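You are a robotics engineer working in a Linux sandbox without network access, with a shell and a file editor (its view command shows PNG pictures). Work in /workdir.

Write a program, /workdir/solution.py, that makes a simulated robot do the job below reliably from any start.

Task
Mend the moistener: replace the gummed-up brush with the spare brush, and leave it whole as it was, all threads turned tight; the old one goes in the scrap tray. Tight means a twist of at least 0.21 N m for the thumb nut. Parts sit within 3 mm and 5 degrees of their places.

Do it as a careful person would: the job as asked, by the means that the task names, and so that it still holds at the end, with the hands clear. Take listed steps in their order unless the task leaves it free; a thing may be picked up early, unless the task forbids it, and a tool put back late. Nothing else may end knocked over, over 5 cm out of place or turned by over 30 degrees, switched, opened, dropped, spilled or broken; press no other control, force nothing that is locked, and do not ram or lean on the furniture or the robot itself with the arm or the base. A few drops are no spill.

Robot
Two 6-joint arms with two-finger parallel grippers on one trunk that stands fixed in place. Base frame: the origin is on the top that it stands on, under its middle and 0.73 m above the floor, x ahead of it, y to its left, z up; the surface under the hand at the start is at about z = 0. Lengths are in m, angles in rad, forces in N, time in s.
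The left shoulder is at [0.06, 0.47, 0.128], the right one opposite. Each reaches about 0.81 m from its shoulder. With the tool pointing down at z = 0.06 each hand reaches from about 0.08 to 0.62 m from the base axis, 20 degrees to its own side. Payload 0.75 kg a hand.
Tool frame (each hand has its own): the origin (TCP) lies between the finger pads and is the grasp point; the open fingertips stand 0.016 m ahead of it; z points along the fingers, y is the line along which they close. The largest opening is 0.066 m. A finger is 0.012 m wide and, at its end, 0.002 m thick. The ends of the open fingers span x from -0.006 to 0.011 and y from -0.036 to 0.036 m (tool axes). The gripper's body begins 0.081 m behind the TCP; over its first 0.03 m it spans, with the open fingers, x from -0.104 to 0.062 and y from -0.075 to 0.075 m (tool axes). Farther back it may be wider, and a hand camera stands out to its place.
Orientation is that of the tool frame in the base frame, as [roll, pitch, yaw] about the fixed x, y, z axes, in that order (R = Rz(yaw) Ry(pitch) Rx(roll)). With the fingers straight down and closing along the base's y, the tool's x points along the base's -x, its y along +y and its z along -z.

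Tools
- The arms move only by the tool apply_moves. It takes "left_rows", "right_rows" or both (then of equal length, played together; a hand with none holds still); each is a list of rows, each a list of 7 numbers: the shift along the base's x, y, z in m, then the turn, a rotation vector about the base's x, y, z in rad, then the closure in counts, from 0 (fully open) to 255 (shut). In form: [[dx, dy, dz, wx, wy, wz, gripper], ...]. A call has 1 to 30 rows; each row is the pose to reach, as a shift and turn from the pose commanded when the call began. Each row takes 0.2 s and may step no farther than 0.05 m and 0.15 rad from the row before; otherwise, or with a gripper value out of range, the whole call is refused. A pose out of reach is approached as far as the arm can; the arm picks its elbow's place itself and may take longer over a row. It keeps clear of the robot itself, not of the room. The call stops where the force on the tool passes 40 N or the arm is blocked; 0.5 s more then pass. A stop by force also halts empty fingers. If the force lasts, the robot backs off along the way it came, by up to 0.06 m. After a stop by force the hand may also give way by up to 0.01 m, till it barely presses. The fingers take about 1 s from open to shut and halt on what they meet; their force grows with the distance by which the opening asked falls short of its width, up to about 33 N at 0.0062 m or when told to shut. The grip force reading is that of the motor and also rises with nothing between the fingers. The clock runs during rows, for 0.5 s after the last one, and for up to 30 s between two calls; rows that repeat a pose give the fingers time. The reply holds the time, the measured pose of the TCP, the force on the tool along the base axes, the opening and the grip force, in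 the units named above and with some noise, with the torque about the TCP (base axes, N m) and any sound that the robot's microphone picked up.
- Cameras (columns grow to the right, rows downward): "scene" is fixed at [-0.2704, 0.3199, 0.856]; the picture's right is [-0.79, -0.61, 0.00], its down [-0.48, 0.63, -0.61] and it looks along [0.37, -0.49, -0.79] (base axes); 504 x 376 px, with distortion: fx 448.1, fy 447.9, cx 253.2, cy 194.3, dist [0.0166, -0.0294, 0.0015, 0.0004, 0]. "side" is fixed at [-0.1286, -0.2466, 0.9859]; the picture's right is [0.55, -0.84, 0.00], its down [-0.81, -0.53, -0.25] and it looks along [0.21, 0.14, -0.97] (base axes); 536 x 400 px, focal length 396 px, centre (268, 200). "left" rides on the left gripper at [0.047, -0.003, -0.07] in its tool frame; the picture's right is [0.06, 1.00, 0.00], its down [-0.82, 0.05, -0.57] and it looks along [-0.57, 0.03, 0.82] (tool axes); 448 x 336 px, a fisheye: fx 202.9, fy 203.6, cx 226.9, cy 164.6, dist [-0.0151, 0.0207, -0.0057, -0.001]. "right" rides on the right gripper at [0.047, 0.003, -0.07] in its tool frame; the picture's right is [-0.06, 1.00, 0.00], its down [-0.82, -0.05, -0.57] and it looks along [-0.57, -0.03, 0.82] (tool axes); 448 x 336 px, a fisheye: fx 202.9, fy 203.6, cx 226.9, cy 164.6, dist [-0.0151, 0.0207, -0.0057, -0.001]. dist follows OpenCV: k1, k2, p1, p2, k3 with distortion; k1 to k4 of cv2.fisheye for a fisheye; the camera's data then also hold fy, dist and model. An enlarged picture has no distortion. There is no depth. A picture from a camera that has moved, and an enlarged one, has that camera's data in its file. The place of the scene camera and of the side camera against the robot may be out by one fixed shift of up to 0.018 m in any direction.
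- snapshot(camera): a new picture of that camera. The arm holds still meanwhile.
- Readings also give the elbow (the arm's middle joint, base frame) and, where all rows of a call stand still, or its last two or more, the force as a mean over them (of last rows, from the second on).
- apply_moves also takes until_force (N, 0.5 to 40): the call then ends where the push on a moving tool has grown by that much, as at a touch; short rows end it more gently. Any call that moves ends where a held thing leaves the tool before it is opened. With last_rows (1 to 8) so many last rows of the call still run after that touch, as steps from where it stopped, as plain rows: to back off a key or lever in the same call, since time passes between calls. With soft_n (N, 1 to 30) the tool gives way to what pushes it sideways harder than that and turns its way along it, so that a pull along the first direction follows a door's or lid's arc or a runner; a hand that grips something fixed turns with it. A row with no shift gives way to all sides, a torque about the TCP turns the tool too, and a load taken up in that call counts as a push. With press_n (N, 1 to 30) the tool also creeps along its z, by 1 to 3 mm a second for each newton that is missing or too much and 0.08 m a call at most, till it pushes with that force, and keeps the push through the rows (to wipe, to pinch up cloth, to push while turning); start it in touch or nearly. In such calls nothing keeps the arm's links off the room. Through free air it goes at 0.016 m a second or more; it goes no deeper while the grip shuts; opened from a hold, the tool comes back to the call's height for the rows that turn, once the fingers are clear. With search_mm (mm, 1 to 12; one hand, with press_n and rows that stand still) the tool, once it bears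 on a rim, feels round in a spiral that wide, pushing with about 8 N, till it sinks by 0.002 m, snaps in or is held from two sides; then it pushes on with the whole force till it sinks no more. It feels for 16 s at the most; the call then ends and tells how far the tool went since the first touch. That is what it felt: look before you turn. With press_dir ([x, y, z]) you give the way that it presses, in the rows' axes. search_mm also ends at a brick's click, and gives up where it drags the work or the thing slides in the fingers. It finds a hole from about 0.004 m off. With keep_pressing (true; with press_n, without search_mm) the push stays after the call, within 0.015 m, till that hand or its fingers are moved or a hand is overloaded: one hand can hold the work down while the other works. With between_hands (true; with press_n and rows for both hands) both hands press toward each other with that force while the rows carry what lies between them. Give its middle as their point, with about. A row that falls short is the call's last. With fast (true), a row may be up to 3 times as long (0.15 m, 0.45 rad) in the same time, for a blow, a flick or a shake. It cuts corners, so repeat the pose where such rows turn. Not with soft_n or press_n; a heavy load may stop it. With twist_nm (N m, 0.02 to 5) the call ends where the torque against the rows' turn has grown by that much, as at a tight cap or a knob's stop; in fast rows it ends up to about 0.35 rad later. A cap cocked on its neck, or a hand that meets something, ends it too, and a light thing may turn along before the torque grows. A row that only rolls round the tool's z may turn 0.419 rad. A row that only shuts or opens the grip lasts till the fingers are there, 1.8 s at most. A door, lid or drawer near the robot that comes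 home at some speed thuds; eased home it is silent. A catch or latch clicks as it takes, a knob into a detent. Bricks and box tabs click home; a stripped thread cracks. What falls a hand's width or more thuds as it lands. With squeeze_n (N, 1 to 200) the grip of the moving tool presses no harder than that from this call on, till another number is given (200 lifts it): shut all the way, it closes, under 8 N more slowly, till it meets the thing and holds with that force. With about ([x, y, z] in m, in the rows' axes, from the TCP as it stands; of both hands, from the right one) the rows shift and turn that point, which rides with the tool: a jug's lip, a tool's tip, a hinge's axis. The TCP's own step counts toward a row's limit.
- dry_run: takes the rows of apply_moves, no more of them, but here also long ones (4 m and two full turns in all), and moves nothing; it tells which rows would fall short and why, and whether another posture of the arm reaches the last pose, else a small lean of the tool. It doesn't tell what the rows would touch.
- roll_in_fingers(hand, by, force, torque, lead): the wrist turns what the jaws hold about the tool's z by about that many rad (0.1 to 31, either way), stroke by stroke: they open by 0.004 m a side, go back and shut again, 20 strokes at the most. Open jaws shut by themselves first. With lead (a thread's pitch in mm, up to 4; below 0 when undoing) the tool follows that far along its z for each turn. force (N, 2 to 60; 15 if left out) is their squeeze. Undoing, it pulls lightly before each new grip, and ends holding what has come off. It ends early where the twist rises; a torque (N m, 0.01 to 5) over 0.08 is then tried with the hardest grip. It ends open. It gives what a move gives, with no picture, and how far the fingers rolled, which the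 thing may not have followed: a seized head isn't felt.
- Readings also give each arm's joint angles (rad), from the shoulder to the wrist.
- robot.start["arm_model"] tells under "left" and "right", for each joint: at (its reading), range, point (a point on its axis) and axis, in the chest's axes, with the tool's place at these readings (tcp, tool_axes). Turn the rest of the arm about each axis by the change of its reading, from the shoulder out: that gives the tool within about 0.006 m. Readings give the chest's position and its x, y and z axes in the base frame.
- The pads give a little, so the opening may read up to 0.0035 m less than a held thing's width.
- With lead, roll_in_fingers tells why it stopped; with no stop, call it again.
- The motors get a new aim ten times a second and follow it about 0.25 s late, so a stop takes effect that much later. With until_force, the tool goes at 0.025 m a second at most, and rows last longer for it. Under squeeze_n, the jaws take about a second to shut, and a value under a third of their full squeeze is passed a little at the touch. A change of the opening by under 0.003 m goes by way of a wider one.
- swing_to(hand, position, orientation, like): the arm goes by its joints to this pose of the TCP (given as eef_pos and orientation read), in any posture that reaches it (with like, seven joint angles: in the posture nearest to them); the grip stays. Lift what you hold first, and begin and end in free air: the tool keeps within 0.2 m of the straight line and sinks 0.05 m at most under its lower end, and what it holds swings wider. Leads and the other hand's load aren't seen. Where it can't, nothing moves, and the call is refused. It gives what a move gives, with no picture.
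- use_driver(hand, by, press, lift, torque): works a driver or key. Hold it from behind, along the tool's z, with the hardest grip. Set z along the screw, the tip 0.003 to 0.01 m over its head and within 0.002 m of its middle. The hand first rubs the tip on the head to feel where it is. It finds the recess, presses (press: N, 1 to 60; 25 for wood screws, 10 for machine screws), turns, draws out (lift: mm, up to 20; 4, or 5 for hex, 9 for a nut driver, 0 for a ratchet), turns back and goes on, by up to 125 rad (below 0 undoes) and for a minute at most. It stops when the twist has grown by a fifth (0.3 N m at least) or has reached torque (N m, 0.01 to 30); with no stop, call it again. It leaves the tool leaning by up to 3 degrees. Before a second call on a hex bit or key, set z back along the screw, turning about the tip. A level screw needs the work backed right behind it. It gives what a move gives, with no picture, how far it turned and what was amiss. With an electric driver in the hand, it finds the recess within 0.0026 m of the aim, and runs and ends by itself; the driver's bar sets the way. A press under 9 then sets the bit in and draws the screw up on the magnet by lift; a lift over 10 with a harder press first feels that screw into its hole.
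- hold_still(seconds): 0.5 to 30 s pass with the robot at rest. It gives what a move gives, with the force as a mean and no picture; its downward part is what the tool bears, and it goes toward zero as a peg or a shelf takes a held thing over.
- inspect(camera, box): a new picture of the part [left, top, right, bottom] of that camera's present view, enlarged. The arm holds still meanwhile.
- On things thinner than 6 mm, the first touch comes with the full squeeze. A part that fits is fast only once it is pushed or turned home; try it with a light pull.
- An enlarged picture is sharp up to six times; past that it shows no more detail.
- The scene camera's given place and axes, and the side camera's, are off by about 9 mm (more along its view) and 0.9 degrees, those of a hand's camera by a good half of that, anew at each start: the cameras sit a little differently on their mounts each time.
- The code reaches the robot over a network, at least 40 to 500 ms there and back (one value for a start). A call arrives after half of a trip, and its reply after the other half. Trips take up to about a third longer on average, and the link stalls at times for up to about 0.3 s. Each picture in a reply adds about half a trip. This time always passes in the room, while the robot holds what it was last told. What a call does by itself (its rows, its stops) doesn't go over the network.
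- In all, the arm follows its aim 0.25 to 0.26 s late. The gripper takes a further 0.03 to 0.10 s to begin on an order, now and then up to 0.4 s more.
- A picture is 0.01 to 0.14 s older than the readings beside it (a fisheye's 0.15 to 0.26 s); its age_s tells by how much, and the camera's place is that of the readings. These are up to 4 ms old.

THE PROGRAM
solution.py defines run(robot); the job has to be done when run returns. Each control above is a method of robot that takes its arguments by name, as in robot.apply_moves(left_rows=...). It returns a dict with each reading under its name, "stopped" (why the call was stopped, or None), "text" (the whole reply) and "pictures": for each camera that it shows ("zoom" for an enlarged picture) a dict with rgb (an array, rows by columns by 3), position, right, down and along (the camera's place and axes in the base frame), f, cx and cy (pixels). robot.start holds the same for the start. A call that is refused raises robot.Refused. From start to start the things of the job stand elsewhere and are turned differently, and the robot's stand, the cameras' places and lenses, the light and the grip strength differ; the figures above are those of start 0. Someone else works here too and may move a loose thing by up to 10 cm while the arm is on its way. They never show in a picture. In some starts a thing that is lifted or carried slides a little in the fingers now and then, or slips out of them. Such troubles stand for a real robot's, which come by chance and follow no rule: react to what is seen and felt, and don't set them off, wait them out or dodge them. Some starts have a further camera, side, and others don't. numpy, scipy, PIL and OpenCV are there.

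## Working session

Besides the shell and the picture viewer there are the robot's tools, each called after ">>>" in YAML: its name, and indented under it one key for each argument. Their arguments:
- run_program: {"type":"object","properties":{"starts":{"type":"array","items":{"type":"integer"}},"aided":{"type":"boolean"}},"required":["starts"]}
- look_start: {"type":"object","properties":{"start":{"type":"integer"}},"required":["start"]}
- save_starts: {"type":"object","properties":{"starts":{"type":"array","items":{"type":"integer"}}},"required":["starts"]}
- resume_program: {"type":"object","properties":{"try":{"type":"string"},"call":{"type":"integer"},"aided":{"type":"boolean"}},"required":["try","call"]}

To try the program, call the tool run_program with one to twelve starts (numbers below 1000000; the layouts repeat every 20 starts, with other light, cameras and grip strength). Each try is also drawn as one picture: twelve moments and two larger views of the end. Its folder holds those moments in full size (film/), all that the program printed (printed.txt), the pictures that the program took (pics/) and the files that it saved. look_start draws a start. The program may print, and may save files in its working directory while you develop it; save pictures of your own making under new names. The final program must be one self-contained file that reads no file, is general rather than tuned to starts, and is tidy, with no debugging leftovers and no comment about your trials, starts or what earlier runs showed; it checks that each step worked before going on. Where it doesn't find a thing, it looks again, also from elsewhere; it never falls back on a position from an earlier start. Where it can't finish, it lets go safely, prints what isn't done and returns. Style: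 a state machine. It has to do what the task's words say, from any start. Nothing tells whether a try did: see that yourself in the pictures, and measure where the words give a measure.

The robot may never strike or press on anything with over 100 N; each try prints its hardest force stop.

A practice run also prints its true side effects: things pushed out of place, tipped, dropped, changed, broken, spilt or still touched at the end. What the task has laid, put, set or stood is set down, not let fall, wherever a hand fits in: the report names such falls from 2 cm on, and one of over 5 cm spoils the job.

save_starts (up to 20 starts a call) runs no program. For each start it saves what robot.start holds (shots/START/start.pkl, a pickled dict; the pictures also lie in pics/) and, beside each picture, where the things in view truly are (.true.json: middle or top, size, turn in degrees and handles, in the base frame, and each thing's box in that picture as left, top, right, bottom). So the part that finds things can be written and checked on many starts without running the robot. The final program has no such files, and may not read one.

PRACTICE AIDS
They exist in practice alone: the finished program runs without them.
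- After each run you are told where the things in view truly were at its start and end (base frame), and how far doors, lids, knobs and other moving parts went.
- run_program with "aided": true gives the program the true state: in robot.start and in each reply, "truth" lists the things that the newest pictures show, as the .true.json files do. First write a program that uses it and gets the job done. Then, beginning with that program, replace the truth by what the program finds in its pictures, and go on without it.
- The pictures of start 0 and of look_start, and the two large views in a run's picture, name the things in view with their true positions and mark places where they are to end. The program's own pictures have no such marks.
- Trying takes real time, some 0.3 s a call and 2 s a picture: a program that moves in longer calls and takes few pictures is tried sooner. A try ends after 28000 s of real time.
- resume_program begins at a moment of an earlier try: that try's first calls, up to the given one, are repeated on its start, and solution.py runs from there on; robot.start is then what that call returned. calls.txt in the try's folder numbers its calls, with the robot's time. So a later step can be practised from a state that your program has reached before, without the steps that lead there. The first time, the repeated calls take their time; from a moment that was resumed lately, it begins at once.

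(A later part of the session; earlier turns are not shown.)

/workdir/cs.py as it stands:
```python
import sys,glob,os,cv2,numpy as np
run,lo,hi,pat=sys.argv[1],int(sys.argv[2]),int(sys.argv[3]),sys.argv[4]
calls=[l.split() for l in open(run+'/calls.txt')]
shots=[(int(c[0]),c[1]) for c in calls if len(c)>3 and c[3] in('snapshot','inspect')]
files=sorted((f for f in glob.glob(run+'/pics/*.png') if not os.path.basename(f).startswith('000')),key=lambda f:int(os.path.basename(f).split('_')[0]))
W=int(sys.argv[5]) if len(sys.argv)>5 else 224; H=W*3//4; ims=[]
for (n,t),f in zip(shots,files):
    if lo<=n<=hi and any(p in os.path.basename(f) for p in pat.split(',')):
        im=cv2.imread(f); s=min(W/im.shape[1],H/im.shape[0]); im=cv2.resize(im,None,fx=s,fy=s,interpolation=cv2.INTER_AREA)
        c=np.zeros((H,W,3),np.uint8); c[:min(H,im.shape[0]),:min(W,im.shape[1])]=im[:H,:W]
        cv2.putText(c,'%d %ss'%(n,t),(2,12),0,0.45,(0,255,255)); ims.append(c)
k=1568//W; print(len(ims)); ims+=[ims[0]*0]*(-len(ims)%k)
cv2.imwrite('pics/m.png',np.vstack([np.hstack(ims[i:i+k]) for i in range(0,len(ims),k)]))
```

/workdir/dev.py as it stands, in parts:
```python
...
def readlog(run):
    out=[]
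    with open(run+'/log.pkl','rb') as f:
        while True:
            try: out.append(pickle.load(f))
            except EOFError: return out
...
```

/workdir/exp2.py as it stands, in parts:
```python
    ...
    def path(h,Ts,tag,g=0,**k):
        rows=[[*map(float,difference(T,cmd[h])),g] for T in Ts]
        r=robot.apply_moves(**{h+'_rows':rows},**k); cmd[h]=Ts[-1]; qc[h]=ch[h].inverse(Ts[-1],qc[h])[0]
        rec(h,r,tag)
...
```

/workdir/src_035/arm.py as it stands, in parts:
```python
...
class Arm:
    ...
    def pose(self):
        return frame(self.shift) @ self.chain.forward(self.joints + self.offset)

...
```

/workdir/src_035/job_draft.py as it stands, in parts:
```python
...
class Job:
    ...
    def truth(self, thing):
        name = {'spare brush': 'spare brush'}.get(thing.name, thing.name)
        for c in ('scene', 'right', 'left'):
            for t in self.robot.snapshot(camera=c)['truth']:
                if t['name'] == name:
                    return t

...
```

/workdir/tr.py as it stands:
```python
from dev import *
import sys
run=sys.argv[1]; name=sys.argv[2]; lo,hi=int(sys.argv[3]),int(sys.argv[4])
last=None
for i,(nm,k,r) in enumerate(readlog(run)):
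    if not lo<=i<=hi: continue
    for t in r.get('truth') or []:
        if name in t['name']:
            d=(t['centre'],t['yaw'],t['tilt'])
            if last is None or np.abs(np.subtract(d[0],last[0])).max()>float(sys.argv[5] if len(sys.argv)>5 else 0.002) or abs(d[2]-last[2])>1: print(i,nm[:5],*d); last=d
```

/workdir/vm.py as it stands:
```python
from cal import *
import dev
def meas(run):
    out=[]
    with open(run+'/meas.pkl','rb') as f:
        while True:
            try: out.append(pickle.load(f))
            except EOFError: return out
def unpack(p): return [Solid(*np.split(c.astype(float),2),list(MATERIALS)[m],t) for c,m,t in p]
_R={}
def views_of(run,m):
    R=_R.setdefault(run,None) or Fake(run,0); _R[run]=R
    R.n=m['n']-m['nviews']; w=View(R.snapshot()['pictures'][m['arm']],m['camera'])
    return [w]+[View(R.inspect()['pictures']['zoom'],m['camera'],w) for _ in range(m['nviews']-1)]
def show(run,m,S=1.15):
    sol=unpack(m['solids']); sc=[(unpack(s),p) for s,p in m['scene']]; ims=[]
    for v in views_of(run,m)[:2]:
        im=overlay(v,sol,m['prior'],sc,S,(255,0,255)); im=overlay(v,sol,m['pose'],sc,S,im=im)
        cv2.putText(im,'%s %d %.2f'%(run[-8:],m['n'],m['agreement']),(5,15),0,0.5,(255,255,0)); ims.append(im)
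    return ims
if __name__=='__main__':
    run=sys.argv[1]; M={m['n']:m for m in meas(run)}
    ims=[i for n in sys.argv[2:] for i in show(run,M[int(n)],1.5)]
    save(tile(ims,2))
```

View /workdir/runs/035_start206/film.png

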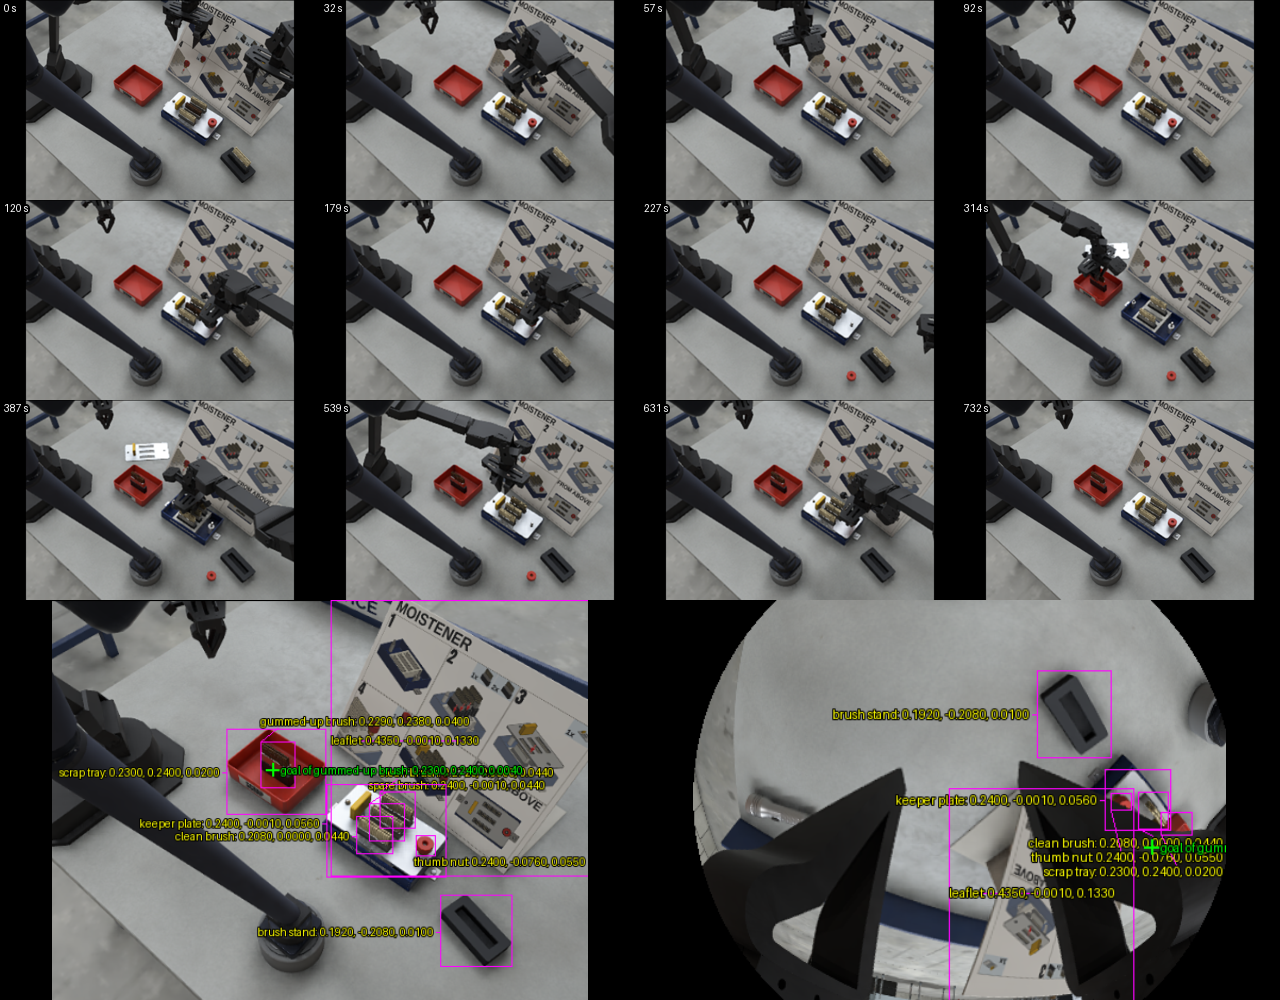

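>>> run_program:
  starts: [210,211,212,213,214,215,216,217,218,219]

```text
start 210: the program ran to its end; ended at 812 s after 557 calls; force stops 0; side effects: none; picture: runs/036_start210/film.png
truly, at the start (base frame, m): clean brush middle [0.158, -0.1, 0.044], turned -90.0 degrees; spare brush middle [0.186, -0.348, 0.042], turned -93.0 degrees; clean brush middle [0.222, -0.1, 0.044], turned -90.0 degrees; keeper plate middle [0.19, -0.1, 0.056], turned -90.0 degrees; thumb nut middle [0.19, -0.176, 0.055], turned -90.0 degrees; gummed-up brush middle [0.19, -0.1, 0.044], turned -90.0 degrees; wet scrap top [0.18, 0.14, 0.004], turned -90.0 degrees; brush stand middle [0.186, -0.348, 0.01], turned -93.0 degrees; leaflet middle [0.415, -0.129, 0.133], turned -102.0 degrees; scrap tray middle [0.18, 0.14, 0.02], turned -90.0 degrees
truly, at the end (base frame, m): clean brush middle [0.158, -0.101, 0.044], turned -90.0 degrees; spare brush middle [0.19, -0.1, 0.044], turned -90.0 degrees; clean brush middle [0.222, -0.101, 0.044], turned -90.0 degrees; keeper plate middle [0.19, -0.101, 0.056], turned -90.0 degrees; thumb nut middle [0.19, -0.176, 0.055], turned -83.0 degrees; gummed-up brush middle [0.177, 0.158, 0.04], turned 176.0 degrees; wet scrap top [0.18, 0.14, 0.004], turned -90.0 degrees; brush stand middle [0.186, -0.348, 0.01], turned -93.0 degrees; leaflet middle [0.415, -0.129, 0.133], turned -102.0 degrees; scrap tray middle [0.18, 0.14, 0.02], turned -90.0 degrees
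The moistener is mended.

start 211: the program ran to its end; ended at 722 s after 524 calls; force stops 0; side effects: none; picture: runs/036_start211/film.png
truly, at the start (base frame, m): clean brush middle [0.258, 0.05, 0.044], turned -90.0 degrees; spare brush middle [0.414, -0.087, 0.042], turned -104.0 degrees; clean brush middle [0.322, 0.05, 0.044], turned -90.0 degrees; keeper plate middle [0.29, 0.05, 0.056], turned -90.0 degrees; thumb nut middle [0.29, -0.026, 0.055], turned -90.0 degrees; gummed-up brush middle [0.29, 0.05, 0.044], turned -90.0 degrees; wet scrap top [0.28, 0.29, 0.004], turned -90.0 degrees; scrap tray middle [0.28, 0.29, 0.02], turned -90.0 degrees; brush stand middle [0.414, -0.087, 0.01], turned -104.0 degrees; leaflet middle [0.633, 0.087, 0.133], turned -103.0 degrees
truly, at the end (base frame, m): clean brush middle [0.258, 0.05, 0.044], turned -90.0 degrees; spare brush middle [0.29, 0.049, 0.044], turned -90.0 degrees; clean brush middle [0.322, 0.05, 0.044], turned -90.0 degrees; keeper plate middle [0.29, 0.05, 0.056], turned -90.0 degrees; thumb nut middle [0.29, -0.026, 0.055], turned -88.0 degrees; gummed-up brush middle [0.282, 0.288, 0.04], turned -90.0 degrees; wet scrap top [0.28, 0.29, 0.004], turned -90.0 degrees; scrap tray middle [0.28, 0.29, 0.02], turned -90.0 degrees; brush stand middle [0.414, -0.087, 0.01], turned -104.0 degrees
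The moistener is mended.

start 212: the program ran to its end; ended at 826 s after 563 calls; force stops 0; side effects: none; picture: runs/036_start212/film.png
truly, at the start (base frame, m): clean brush middle [0.208, 0.05, 0.044], turned -90.0 degrees; spare brush middle [0.128, -0.17, 0.042], turned -59.0 degrees; clean brush middle [0.272, 0.05, 0.044], turned -90.0 degrees; keeper plate middle [0.24, 0.05, 0.056], turned -90.0 degrees; thumb nut middle [0.24, -0.026, 0.055], turned -90.0 degrees; gummed-up brush middle [0.24, 0.05, 0.044], turned -90.0 degrees; wet scrap top [0.23, 0.29, 0.004], turned -90.0 degrees; leaflet middle [0.525, -0.024, 0.133], turned -91.0 degrees; scrap tray middle [0.23, 0.29, 0.02], turned -90.0 degrees; brush stand middle [0.128, -0.17, 0.01], turned -59.0 degrees
truly, at the end (base frame, m): clean brush middle [0.208, 0.05, 0.044], turned -90.0 degrees; spare brush middle [0.24, 0.05, 0.044], turned -90.0 degrees; clean brush middle [0.272, 0.05, 0.044], turned -90.0 degrees; keeper plate middle [0.24, 0.05, 0.056], turned -90.0 degrees; thumb nut middle [0.24, -0.026, 0.055], turned -74.0 degrees; gummed-up brush middle [0.23, 0.288, 0.04], turned -89.0 degrees; wet scrap top [0.23, 0.29, 0.004], turned -90.0 degrees; scrap tray middle [0.23, 0.29, 0.02], turned -90.0 degrees; brush stand middle [0.128, -0.17, 0.01], turned -59.0 degrees; torch middle [0.6, -0.5, 0.022], turned -78.0 degrees
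Setback in seat: the fingers missed the keeper plate.
The moistener is mended.

start 213: the program ran to its end; ended at 821 s after 561 calls; force stops 0; side effects: none; picture: runs/036_start213/film.png
truly, at the start (base frame, m): clean brush middle [0.208, -0.05, 0.044], turned -90.0 degrees; spare brush middle [0.328, -0.235, 0.042], turned -122.0 degrees; clean brush middle [0.272, -0.05, 0.044], turned -90.0 degrees; keeper plate middle [0.24, -0.05, 0.056], turned -90.0 degrees; thumb nut middle [0.24, -0.126, 0.055], turned -90.0 degrees; gummed-up brush middle [0.24, -0.05, 0.044], turned -90.0 degrees; wet scrap top [0.23, 0.19, 0.004], turned -90.0 degrees; leaflet middle [0.509, 0.074, 0.133], turned -88.0 degrees; scrap tray middle [0.23, 0.19, 0.02], turned -90.0 degrees; brush stand middle [0.328, -0.235, 0.01], turned -122.0 degrees
truly, at the end (base frame, m): clean brush middle [0.208, -0.05, 0.044], turned -90.0 degrees; spare brush middle [0.24, -0.051, 0.044], turned -90.0 degrees; clean brush middle [0.272, -0.05, 0.044], turned -90.0 degrees; keeper plate middle [0.24, -0.05, 0.056], turned -90.0 degrees; thumb nut middle [0.24, -0.126, 0.055], turned -84.0 degrees; gummed-up brush middle [0.23, 0.185, 0.04], turned -90.0 degrees; wet scrap top [0.23, 0.19, 0.004], turned -90.0 degrees; brush stand middle [0.328, -0.235, 0.01], turned -122.0 degrees; scrap tray middle [0.23, 0.19, 0.02], turned -90.0 degrees; leaflet middle [0.509, 0.074, 0.133], turned -88.0 degrees
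Setback in seat: the thumb nut is not where it was.
The moistener is mended.

start 214: the program ran to its end; ended at 724 s after 526 calls; force stops 0; side effects: none; picture: runs/036_start214/film.png
truly, at the start (base frame, m): clean brush middle [0.258, 0.0, 0.044], turned -90.0 degrees; spare brush middle [0.144, -0.13, 0.042], turned -74.0 degrees; clean brush middle [0.322, 0.0, 0.044], turned -90.0 degrees; keeper plate middle [0.29, 0.0, 0.056], turned -90.0 degrees; thumb nut middle [0.29, -0.076, 0.055], turned -90.0 degrees; gummed-up brush middle [0.29, 0.0, 0.044], turned -90.0 degrees; wet scrap top [0.28, 0.24, 0.004], turned -90.0 degrees; leaflet middle [0.47, 0.132, 0.133], turned -86.0 degrees; scrap tray middle [0.28, 0.24, 0.02], turned -90.0 degrees; brush stand middle [0.144, -0.13, 0.01], turned -74.0 degrees
truly, at the end (base frame, m): clean brush middle [0.258, 0.0, 0.044], turned -90.0 degrees; spare brush middle [0.29, 0.0, 0.044], turned -90.0 degrees; clean brush middle [0.322, -0.001, 0.044], turned -90.0 degrees; keeper plate middle [0.29, -0.001, 0.056], turned -90.0 degrees; thumb nut middle [0.29, -0.076, 0.055], turned -16.0 degrees; gummed-up brush middle [0.281, 0.239, 0.04], turned -90.0 degrees; wet scrap top [0.28, 0.24, 0.004], turned -90.0 degrees; scrap tray middle [0.28, 0.24, 0.02], turned -90.0 degrees; brush stand middle [0.144, -0.13, 0.01], turned -74.0 degrees; leaflet middle [0.47, 0.132, 0.133], turned -86.0 degrees
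The moistener is mended.

start 215: the program ran to its end; ended at 1050 s after 774 calls; force stops 0; side effects: none; picture: runs/036_start215/film.png
truly, at the start (base frame, m): clean brush middle [0.208, 0.05, 0.044], turned -90.0 degrees; spare brush middle [0.105, -0.088, 0.042], turned -111.0 degrees; clean brush middle [0.272, 0.05, 0.044], turned -90.0 degrees; keeper plate middle [0.24, 0.05, 0.056], turned -90.0 degrees; thumb nut middle [0.24, -0.026, 0.055], turned -90.0 degrees; gummed-up brush middle [0.24, 0.05, 0.044], turned -90.0 degrees; wet scrap top [0.23, 0.29, 0.004], turned -90.0 degrees; leaflet middle [0.421, 0.104, 0.133], turned -86.0 degrees; scrap tray middle [0.23, 0.29, 0.02], turned -90.0 degrees; brush stand middle [0.105, -0.088, 0.01], turned -111.0 degrees
truly, at the end (base frame, m): clean brush middle [0.208, 0.05, 0.044], turned -90.0 degrees; spare brush middle [0.24, 0.05, 0.044], turned -90.0 degrees; clean brush middle [0.272, 0.05, 0.044], turned -90.0 degrees; keeper plate middle [0.24, 0.05, 0.056], turned -90.0 degrees; thumb nut middle [0.24, -0.026, 0.055], turned 5.0 degrees; gummed-up brush middle [0.23, 0.287, 0.04], turned -91.0 degrees; wet scrap top [0.23, 0.29, 0.004], turned -90.0 degrees; scrap tray middle [0.23, 0.29, 0.02], turned -90.0 degrees; leaflet middle [0.422, 0.104, 0.133], turned -86.0 degrees; brush stand middle [0.105, -0.088, 0.01], turned -111.0 degrees
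Setback in seat: the keeper plate is not where it was.
The moistener is mended.

start 216: the program ran to its end; ended at 819 s after 660 calls; force stops 0; side effects: none; picture: runs/036_start216/film.png
truly, at the start (base frame, m): clean brush middle [0.258, 0.0, 0.044], turned -90.0 degrees; spare brush middle [0.353, -0.229, 0.042], turned -89.0 degrees; clean brush middle [0.322, 0.0, 0.044], turned -90.0 degrees; keeper plate middle [0.29, 0.0, 0.056], turned -90.0 degrees; thumb nut middle [0.29, -0.076, 0.055], turned -90.0 degrees; gummed-up brush middle [0.29, 0.0, 0.044], turned -90.0 degrees; wet scrap top [0.28, 0.24, 0.004], turned -90.0 degrees; scrap tray middle [0.28, 0.24, 0.02], turned -90.0 degrees; brush stand middle [0.353, -0.229, 0.01], turned -89.0 degrees; leaflet middle [0.573, -0.017, 0.133], turned -98.0 degrees
truly, at the end (base frame, m): clean brush middle [0.258, -0.001, 0.044], turned -90.0 degrees; spare brush middle [0.29, -0.001, 0.044], turned -90.0 degrees; clean brush middle [0.322, 0.0, 0.044], turned -90.0 degrees; keeper plate middle [0.29, -0.001, 0.056], turned -90.0 degrees; thumb nut middle [0.29, -0.076, 0.055], turned -74.0 degrees; gummed-up brush middle [0.281, 0.239, 0.04], turned -89.0 degrees; wet scrap top [0.28, 0.24, 0.004], turned -90.0 degrees; scrap tray middle [0.28, 0.24, 0.02], turned -90.0 degrees; brush stand middle [0.353, -0.229, 0.01], turned -89.0 degrees
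Setback in seat: the thumb nut is not where it was.
The moistener is mended.

start 217: the program ran to its end; ended at 751 s after 531 calls; force stops 0; side effects: none; picture: runs/036_start217/film.png
truly, at the start (base frame, m): clean brush middle [0.258, 0.0, 0.044], turned -90.0 degrees; spare brush middle [0.308, -0.21, 0.042], turned -66.0 degrees; clean brush middle [0.322, 0.0, 0.044], turned -90.0 degrees; keeper plate middle [0.29, 0.0, 0.056], turned -90.0 degrees; thumb nut middle [0.29, -0.076, 0.055], turned -90.0 degrees; gummed-up brush middle [0.29, 0.0, 0.044], turned -90.0 degrees; wet scrap top [0.28, 0.24, 0.004], turned -90.0 degrees; brush stand middle [0.308, -0.21, 0.01], turned -66.0 degrees; scrap tray middle [0.28, 0.24, 0.02], turned -90.0 degrees; leaflet middle [0.603, 0.013, 0.133], turned -107.0 degrees
truly, at the end (base frame, m): clean brush middle [0.258, 0.0, 0.044], turned -90.0 degrees; spare brush middle [0.29, 0.0, 0.044], turned -90.0 degrees; clean brush middle [0.322, 0.0, 0.044], turned -90.0 degrees; keeper plate middle [0.29, 0.0, 0.056], turned -90.0 degrees; thumb nut middle [0.29, -0.076, 0.055], turned -73.0 degrees; gummed-up brush middle [0.281, 0.233, 0.04], turned -91.0 degrees; wet scrap top [0.28, 0.24, 0.004], turned -90.0 degrees; scrap tray middle [0.28, 0.24, 0.02], turned -90.0 degrees; brush stand middle [0.308, -0.211, 0.01], turned -66.0 degrees
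The moistener is mended.

start 218: the program ran to its end; ended at 939 s after 545 calls; force stops 0; side effects: none; picture: runs/036_start218/film.png
truly, at the start (base frame, m): clean brush middle [0.208, 0.05, 0.044], turned -90.0 degrees; spare brush middle [0.294, -0.211, 0.042], turned -74.0 degrees; clean brush middle [0.272, 0.05, 0.044], turned -90.0 degrees; keeper plate middle [0.24, 0.05, 0.056], turned -90.0 degrees; thumb nut middle [0.24, -0.026, 0.055], turned -90.0 degrees; gummed-up brush middle [0.24, 0.05, 0.044], turned -90.0 degrees; wet scrap top [0.23, 0.29, 0.004], turned -90.0 degrees; leaflet middle [0.442, 0.114, 0.133], turned -94.0 degrees; brush stand middle [0.294, -0.211, 0.01], turned -74.0 degrees; scrap tray middle [0.23, 0.29, 0.02], turned -90.0 degrees
truly, at the end (base frame, m): clean brush middle [0.208, 0.05, 0.044], turned -90.0 degrees; spare brush middle [0.24, 0.05, 0.044], turned 90.0 degrees; clean brush middle [0.272, 0.05, 0.044], turned -90.0 degrees; keeper plate middle [0.241, 0.05, 0.056], turned -90.0 degrees; thumb nut middle [0.24, -0.026, 0.055], turned 4.0 degrees; gummed-up brush middle [0.232, 0.287, 0.04], turned -90.0 degrees; wet scrap top [0.23, 0.29, 0.004], turned -90.0 degrees; scrap tray middle [0.23, 0.29, 0.02], turned -90.0 degrees; brush stand middle [0.294, -0.211, 0.01], turned -74.0 degrees; leaflet middle [0.442, 0.114, 0.133], turned -94.0 degrees
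The moistener is mended.

start 219: the program ran to its end; ended at 698 s after 532 calls; force stops 0; side effects: none; picture: runs/036_start219/film.png
truly, at the start (base frame, m): clean brush middle [0.258, 0.0, 0.044], turned -90.0 degrees; spare brush middle [0.288, -0.233, 0.042], turned -68.0 degrees; clean brush middle [0.322, 0.0, 0.044], turned -90.0 degrees; keeper plate middle [0.29, 0.0, 0.056], turned -90.0 degrees; thumb nut middle [0.29, -0.076, 0.055], turned -90.0 degrees; gummed-up brush middle [0.29, 0.0, 0.044], turned -90.0 degrees; wet scrap top [0.28, 0.24, 0.004], turned -90.0 degrees; leaflet middle [0.521, -0.066, 0.133], turned -99.0 degrees; brush stand middle [0.288, -0.233, 0.01], turned -68.0 degrees; scrap tray middle [0.28, 0.24, 0.02], turned -90.0 degrees
truly, at the end (base frame, m): clean brush middle [0.258, 0.0, 0.044], turned -90.0 degrees; spare brush middle [0.29, 0.0, 0.044], turned -90.0 degrees; clean brush middle [0.322, 0.0, 0.044], turned -90.0 degrees; keeper plate middle [0.29, 0.0, 0.056], turned -90.0 degrees; thumb nut middle [0.29, -0.076, 0.055], turned -88.0 degrees; gummed-up brush middle [0.281, 0.238, 0.04], turned -90.0 degrees; wet scrap top [0.28, 0.24, 0.004], turned -90.0 degrees; scrap tray middle [0.28, 0.24, 0.02], turned -90.0 degrees; brush stand middle [0.288, -0.234, 0.01], turned -68.0 degrees; leaflet middle [0.521, -0.066, 0.133], turned -99.0 degrees
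The moistener is mended.
```

```bash
cd /workdir && cmp solution.py solution_035.py && cmp solution.py runs/036_start219/solution.py && echo same; for s in 035_start202 035_start203 035_start206 036_start212 036_start213 036_start215 036_start216 036_start218; do echo $s $(wc -l < runs/$s/calls.txt) $(ls runs/$s/pics/*.png | wc -l); done; grep -h "chose spare" runs/034_*/trace.txt runs/028_*/trace.txt runs/030_*/trace.txt | cut -c1-110 | awk '{print $5,$6,$7,$(NF-1)}' | sort | tr '\n' ';'; echo; for r in runs/034_* runs/028_* runs/030_*; do [ -f $r/log.pkl ] && echo -n "${r: -3}:$(python3 tr.py $r spare 0 3000 | tail -1 | awk '{print $(NF-1)}') "; done
```

```text
same
035_start202 541 150
035_start203 591 168
035_start206 540 148
036_start212 563 148
036_start213 561 151
036_start215 774 211
036_start216 660 184
036_start218 545 139
left 2 1.9 3.14;right 0 0.046 0.0102;right 0 0.0528 0.0169;right 0 0.0723 -0.000623;right 0 0.0749 0.00343;right 0 0.0777 -0.00793;right 0 0.0783 0.00757;right 0 0.0812 0.00137;right 0 0.0816 -0.0567;right 0 0.115 0.014;right 0 0.115 0.0169;right 0 0.131 -0.0205;right 0 0.15 -0.00381;right 0 0.151 0.008;right 0 0.183 0.00631;right 0 0.197 -0.00381;right 0 0.203 0.00619;right 0 0.221 0.00221;right 0 0.441 0.0169;right 1 0.204 0.0169;right 1 0.246 0.000782;right 1 0.273 0.00086;right 1 0.282 -0.0113;right 1 0.285 0.00288;right 1 0.336 0.015;right 1 0.346 -0.00909;right 1 0.366 -0.00292;right 1 0.673 -0.00468;right 1 0.684 -0.00664;right 1 1.57 0.00499;right 10 2.38 -0.00381;right 2 0.532 0.00499;right 2 0.655 -0.00397;right 4 0.334 0.0169;right 4 0.34 -0.0343;right 4 1.24 0.00499;
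112:-90.0 113:-90.0 114:-90.0 115:-90.0 116:-90.0 117:-90.0 118:90.0 119:-90.0 120:-90.0 121:-90.0 122:-90.0 124:-90.0 t40:-90.0 t43:-90.0 t44:-90.0 t46:-90.0 t52:-90.0 t55:-90.0 t57:-90.0 t58:90.0 t61:-90.0 t62:90.0 t65:-90.0 t68:-90.0 101:-90.0 102:-90.0 103:-90.0 104:-90.0 105:-90.0 107:-90.0 
```

```bash
cd /workdir && python3 cs.py runs/036_start218 195 330 zoom 261
```

```text
19
```

View /workdir/pics/m.png

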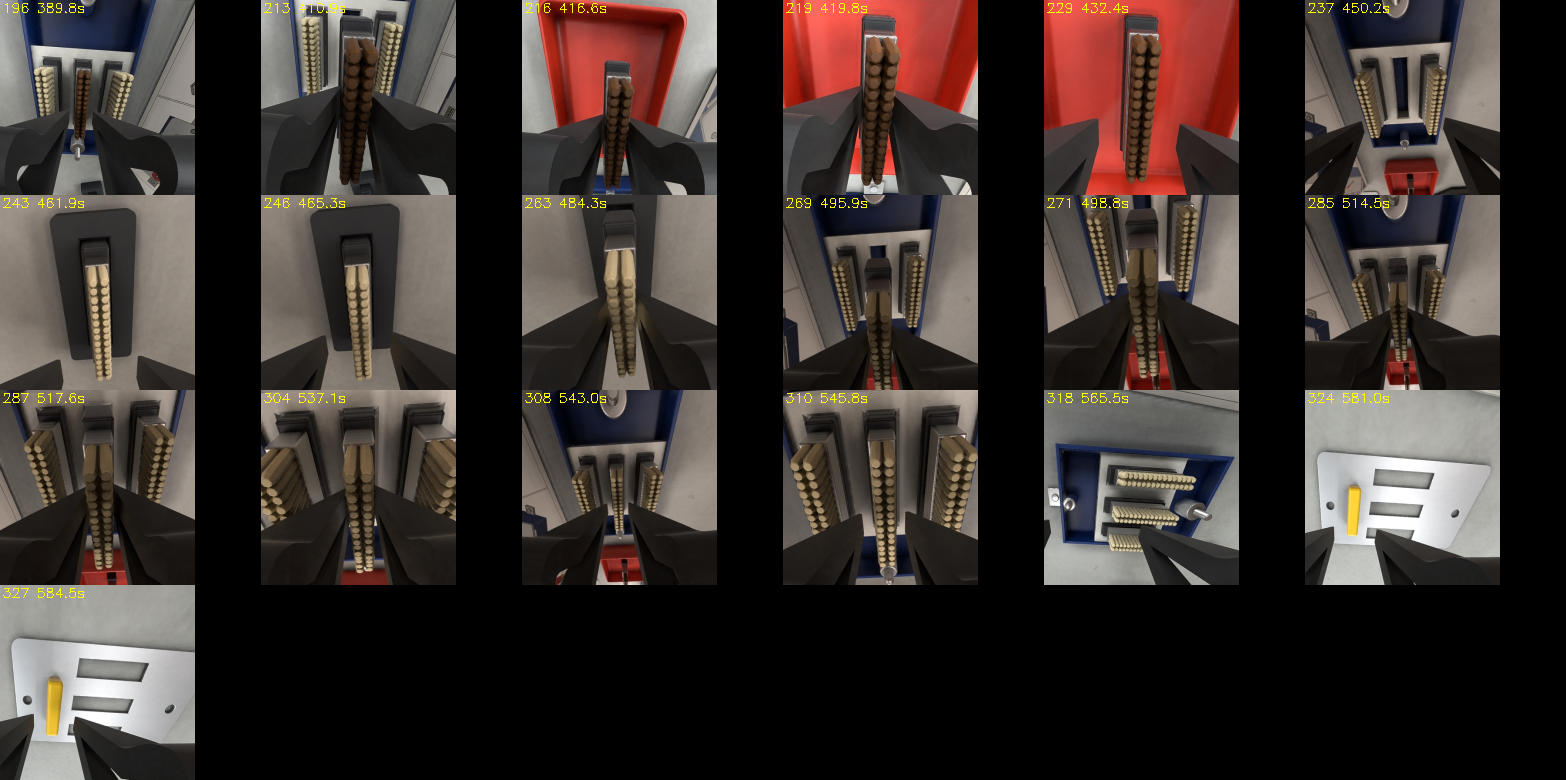

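```bash
cd /workdir && python3 cs.py runs/036_start215 225 700 zoom 156 && cp pics/m.png pics/m215.png && python3 cs.py runs/036_start216 225 600 zoom 156 && cp pics/m.png pics/m216.png
```

```text
74
62
```

View /workdir/pics/m215.png

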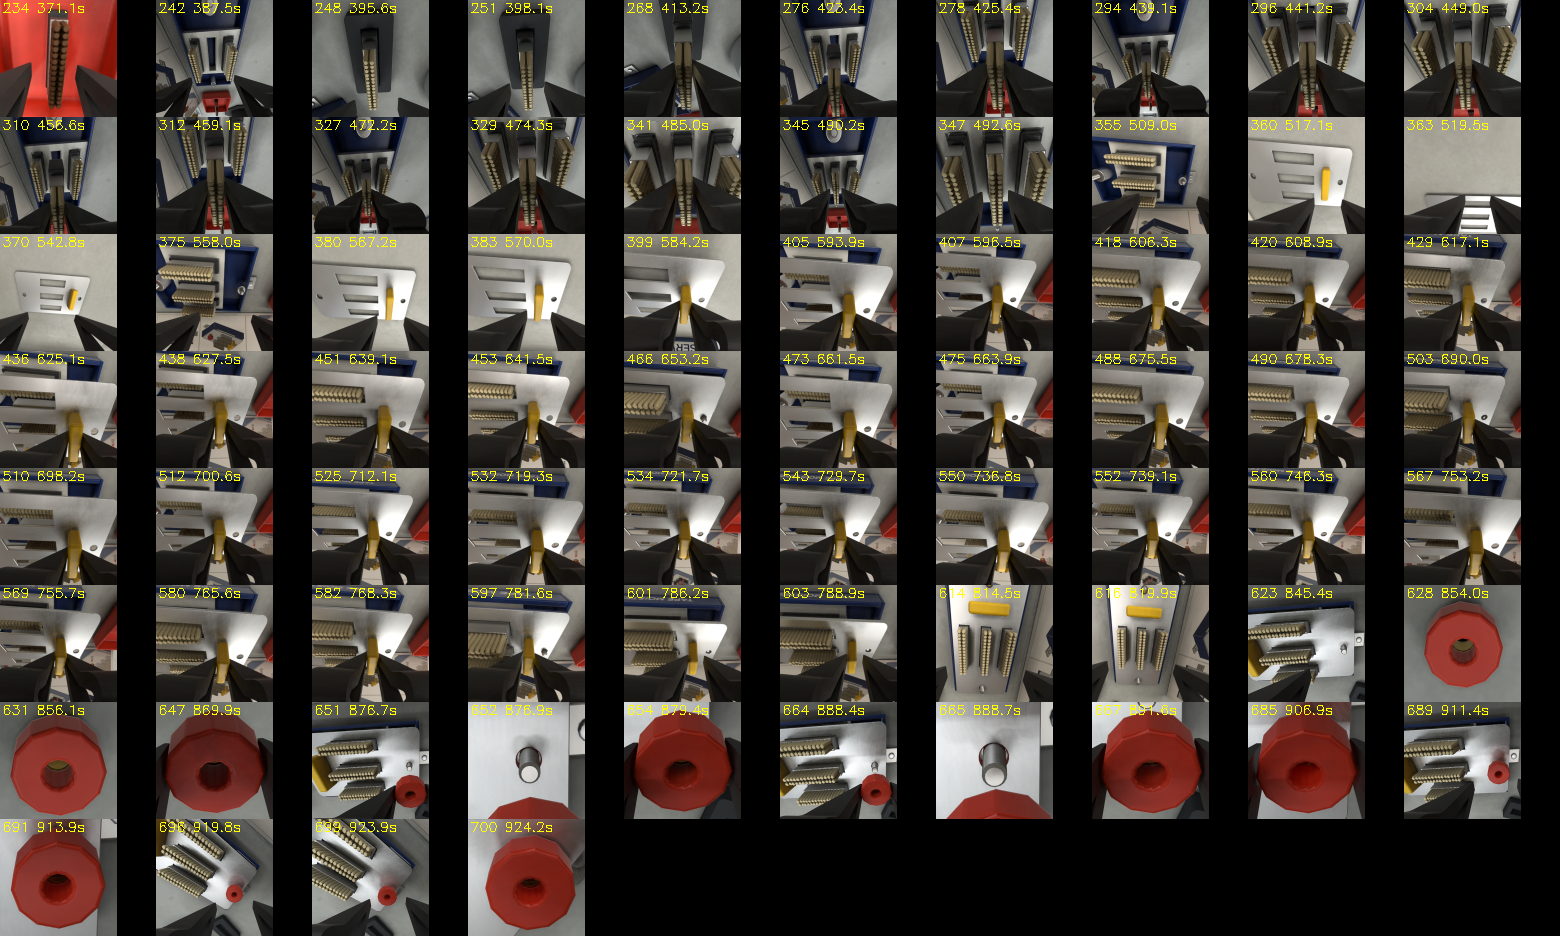

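View /workdir/pics/m216.png

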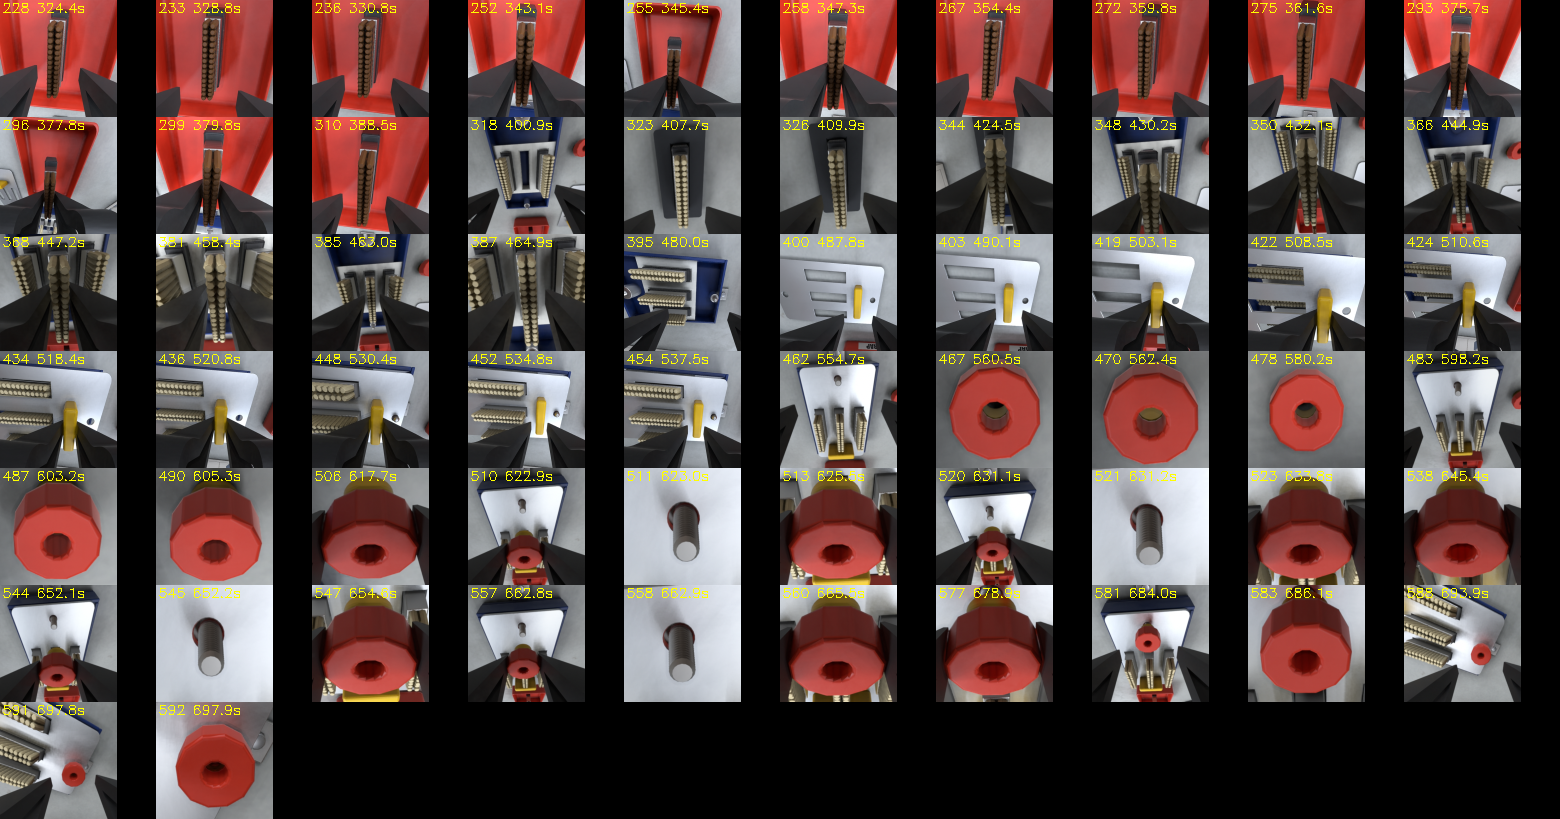

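```bash
cd /workdir && cat > t24.py <<'E'
from vm import *
rows=[]; tray=[]
for run in sorted(glob.glob('runs/028_*')+glob.glob('runs/030_*')+glob.glob('runs/034_*')):
    if not os.path.exists(run+'/meas.pkl'): continue
    L=readlog(run); T=None
    for m in meas(run):
        n=m['n']-m['nviews']+1; truth={t['name']:t for t in L[n][2].get('truth') or []}
        name=m['things'][0]; pose=m['camera']@m['pose']; prior=m['camera']@m['prior']
        if m['span']>0 and not m['held'] and name!='moistener' and m['agreement']<0.56:
            t=truth.get(name)
            rows.append((round(m['agreement'],2),name[-5:],m['state'],run[-3:],m['n'],'shift %.0f'%(1000*np.linalg.norm(pose[:3,3]-prior[:3,3])),'off %.0f'%(1000*np.linalg.norm(pose[:2,3]-t['centre'][:2])) if t else 'absent', t and t['tilt']))
        if name=='scrap tray' and m['state']=='scrap': T=pose[2,3]
        if name=='gummed-up brush' and m['state']=='scrap' and not m['held'] and T is not None: tray.append(round(1000*(pose[2,3]-T+0.02))); T=None
for r in sorted(rows): print(*r)
print('brush middle over the tray base, mm:',sorted(tray))
E
python3 t24.py
```

```text
0.03 b nut seat 121 501 shift 1 off 71 0
0.03 b nut seat t40 374 shift 0 off 77 0
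0.03 b nut seat t65 379 shift 0 off 60 0
0.13 b nut park 112 683 shift 5 off 82 65
0.18 b nut seat 124 494 shift 14 off 79 180
0.23 b nut seat 121 1133 shift 2 off 32 180
0.27 plate seat 101 350 shift 17 off 32 0
0.37 b nut seat 114 387 shift 4 off 8 0
0.38 b nut park t52 198 shift 3 off 4 90
0.38 brush scrap 122 220 shift 1 off 9 94
0.39 b nut park 112 701 shift 2 off 5 65
0.39 b nut seat t52 540 shift 1 off 7 0
0.43 b nut seat 114 595 shift 3 off 4 0
0.44 b nut park 114 451 shift 4 off 3 90
0.44 b nut park 114 474 shift 3 off 10 90
0.44 b nut seat 121 875 shift 0 off 6 0
0.45 brush scrap 122 306 shift 1 off 6 94
0.46 b nut park 112 721 shift 2 off 5 65
0.47 b nut park 114 489 shift 2 off 5 90
0.47 b nut seat 112 589 shift 2 off 6 0
0.47 stand seat t52 396 shift 3 off 8 0
0.49 b nut park t61 242 shift 4 off 2 90
0.49 brush scrap 122 236 shift 3 off 11 94
0.49 plate seat 112 468 shift 9 off 3 8
0.51 b nut park 121 663 shift 2 off 6 90
0.51 b nut park t52 218 shift 5 off 6 90
0.51 brush scrap 114 224 shift 2 off 7 0
0.51 brush scrap 117 222 shift 2 off 2 0
0.51 brush scrap 122 270 shift 1 off 8 94
0.52 b nut park t61 193 shift 6 off 15 180
0.52 b nut seat 124 612 shift 2 off 6 0
0.52 brush scrap 107 221 shift 5 off 8 0
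0.53 brush scrap 122 217 shift 4 off 9 94
0.53 plate seat 121 375 shift 14 off 7 17
0.54  tray scrap 101 206 shift 4 off 7 0
0.56 plate park 112 397 shift 1 off 1 0
0.56 stand seat t61 376 shift 2 off 4 0
brush middle over the tray base, mm: [12, 39, 39, 39, 40, 40, 40, 40, 40, 41, 42, 42, 42, 44, 44, 45, 45, 47]
```

```bash
cd /workdir && cmp solution.py solution_035.py && echo same && wc -l solution.py && awk 'length>120' solution.py | wc -l && python3 -m py_compile solution.py && grep -nE "open\(|truth|pickle|np\.load|imwrite|\.save\(|start [0-9]|trial|earlier run" solution.py; ls runs | tail -25
```

```text
same
1841 solution.py
0
431:            def misses(trial):
432:                place = nudged(prior, trial, pivot)
034_start119
034_start120
034_start121
034_start122
034_start124
035_start200
035_start201
035_start202
035_start203
035_start204
035_start205
035_start206
035_start207
035_start208
035_start209
036_start210
036_start211
036_start212
036_start213
036_start214
036_start215
036_start216
036_start217
036_start218
036_start219
```

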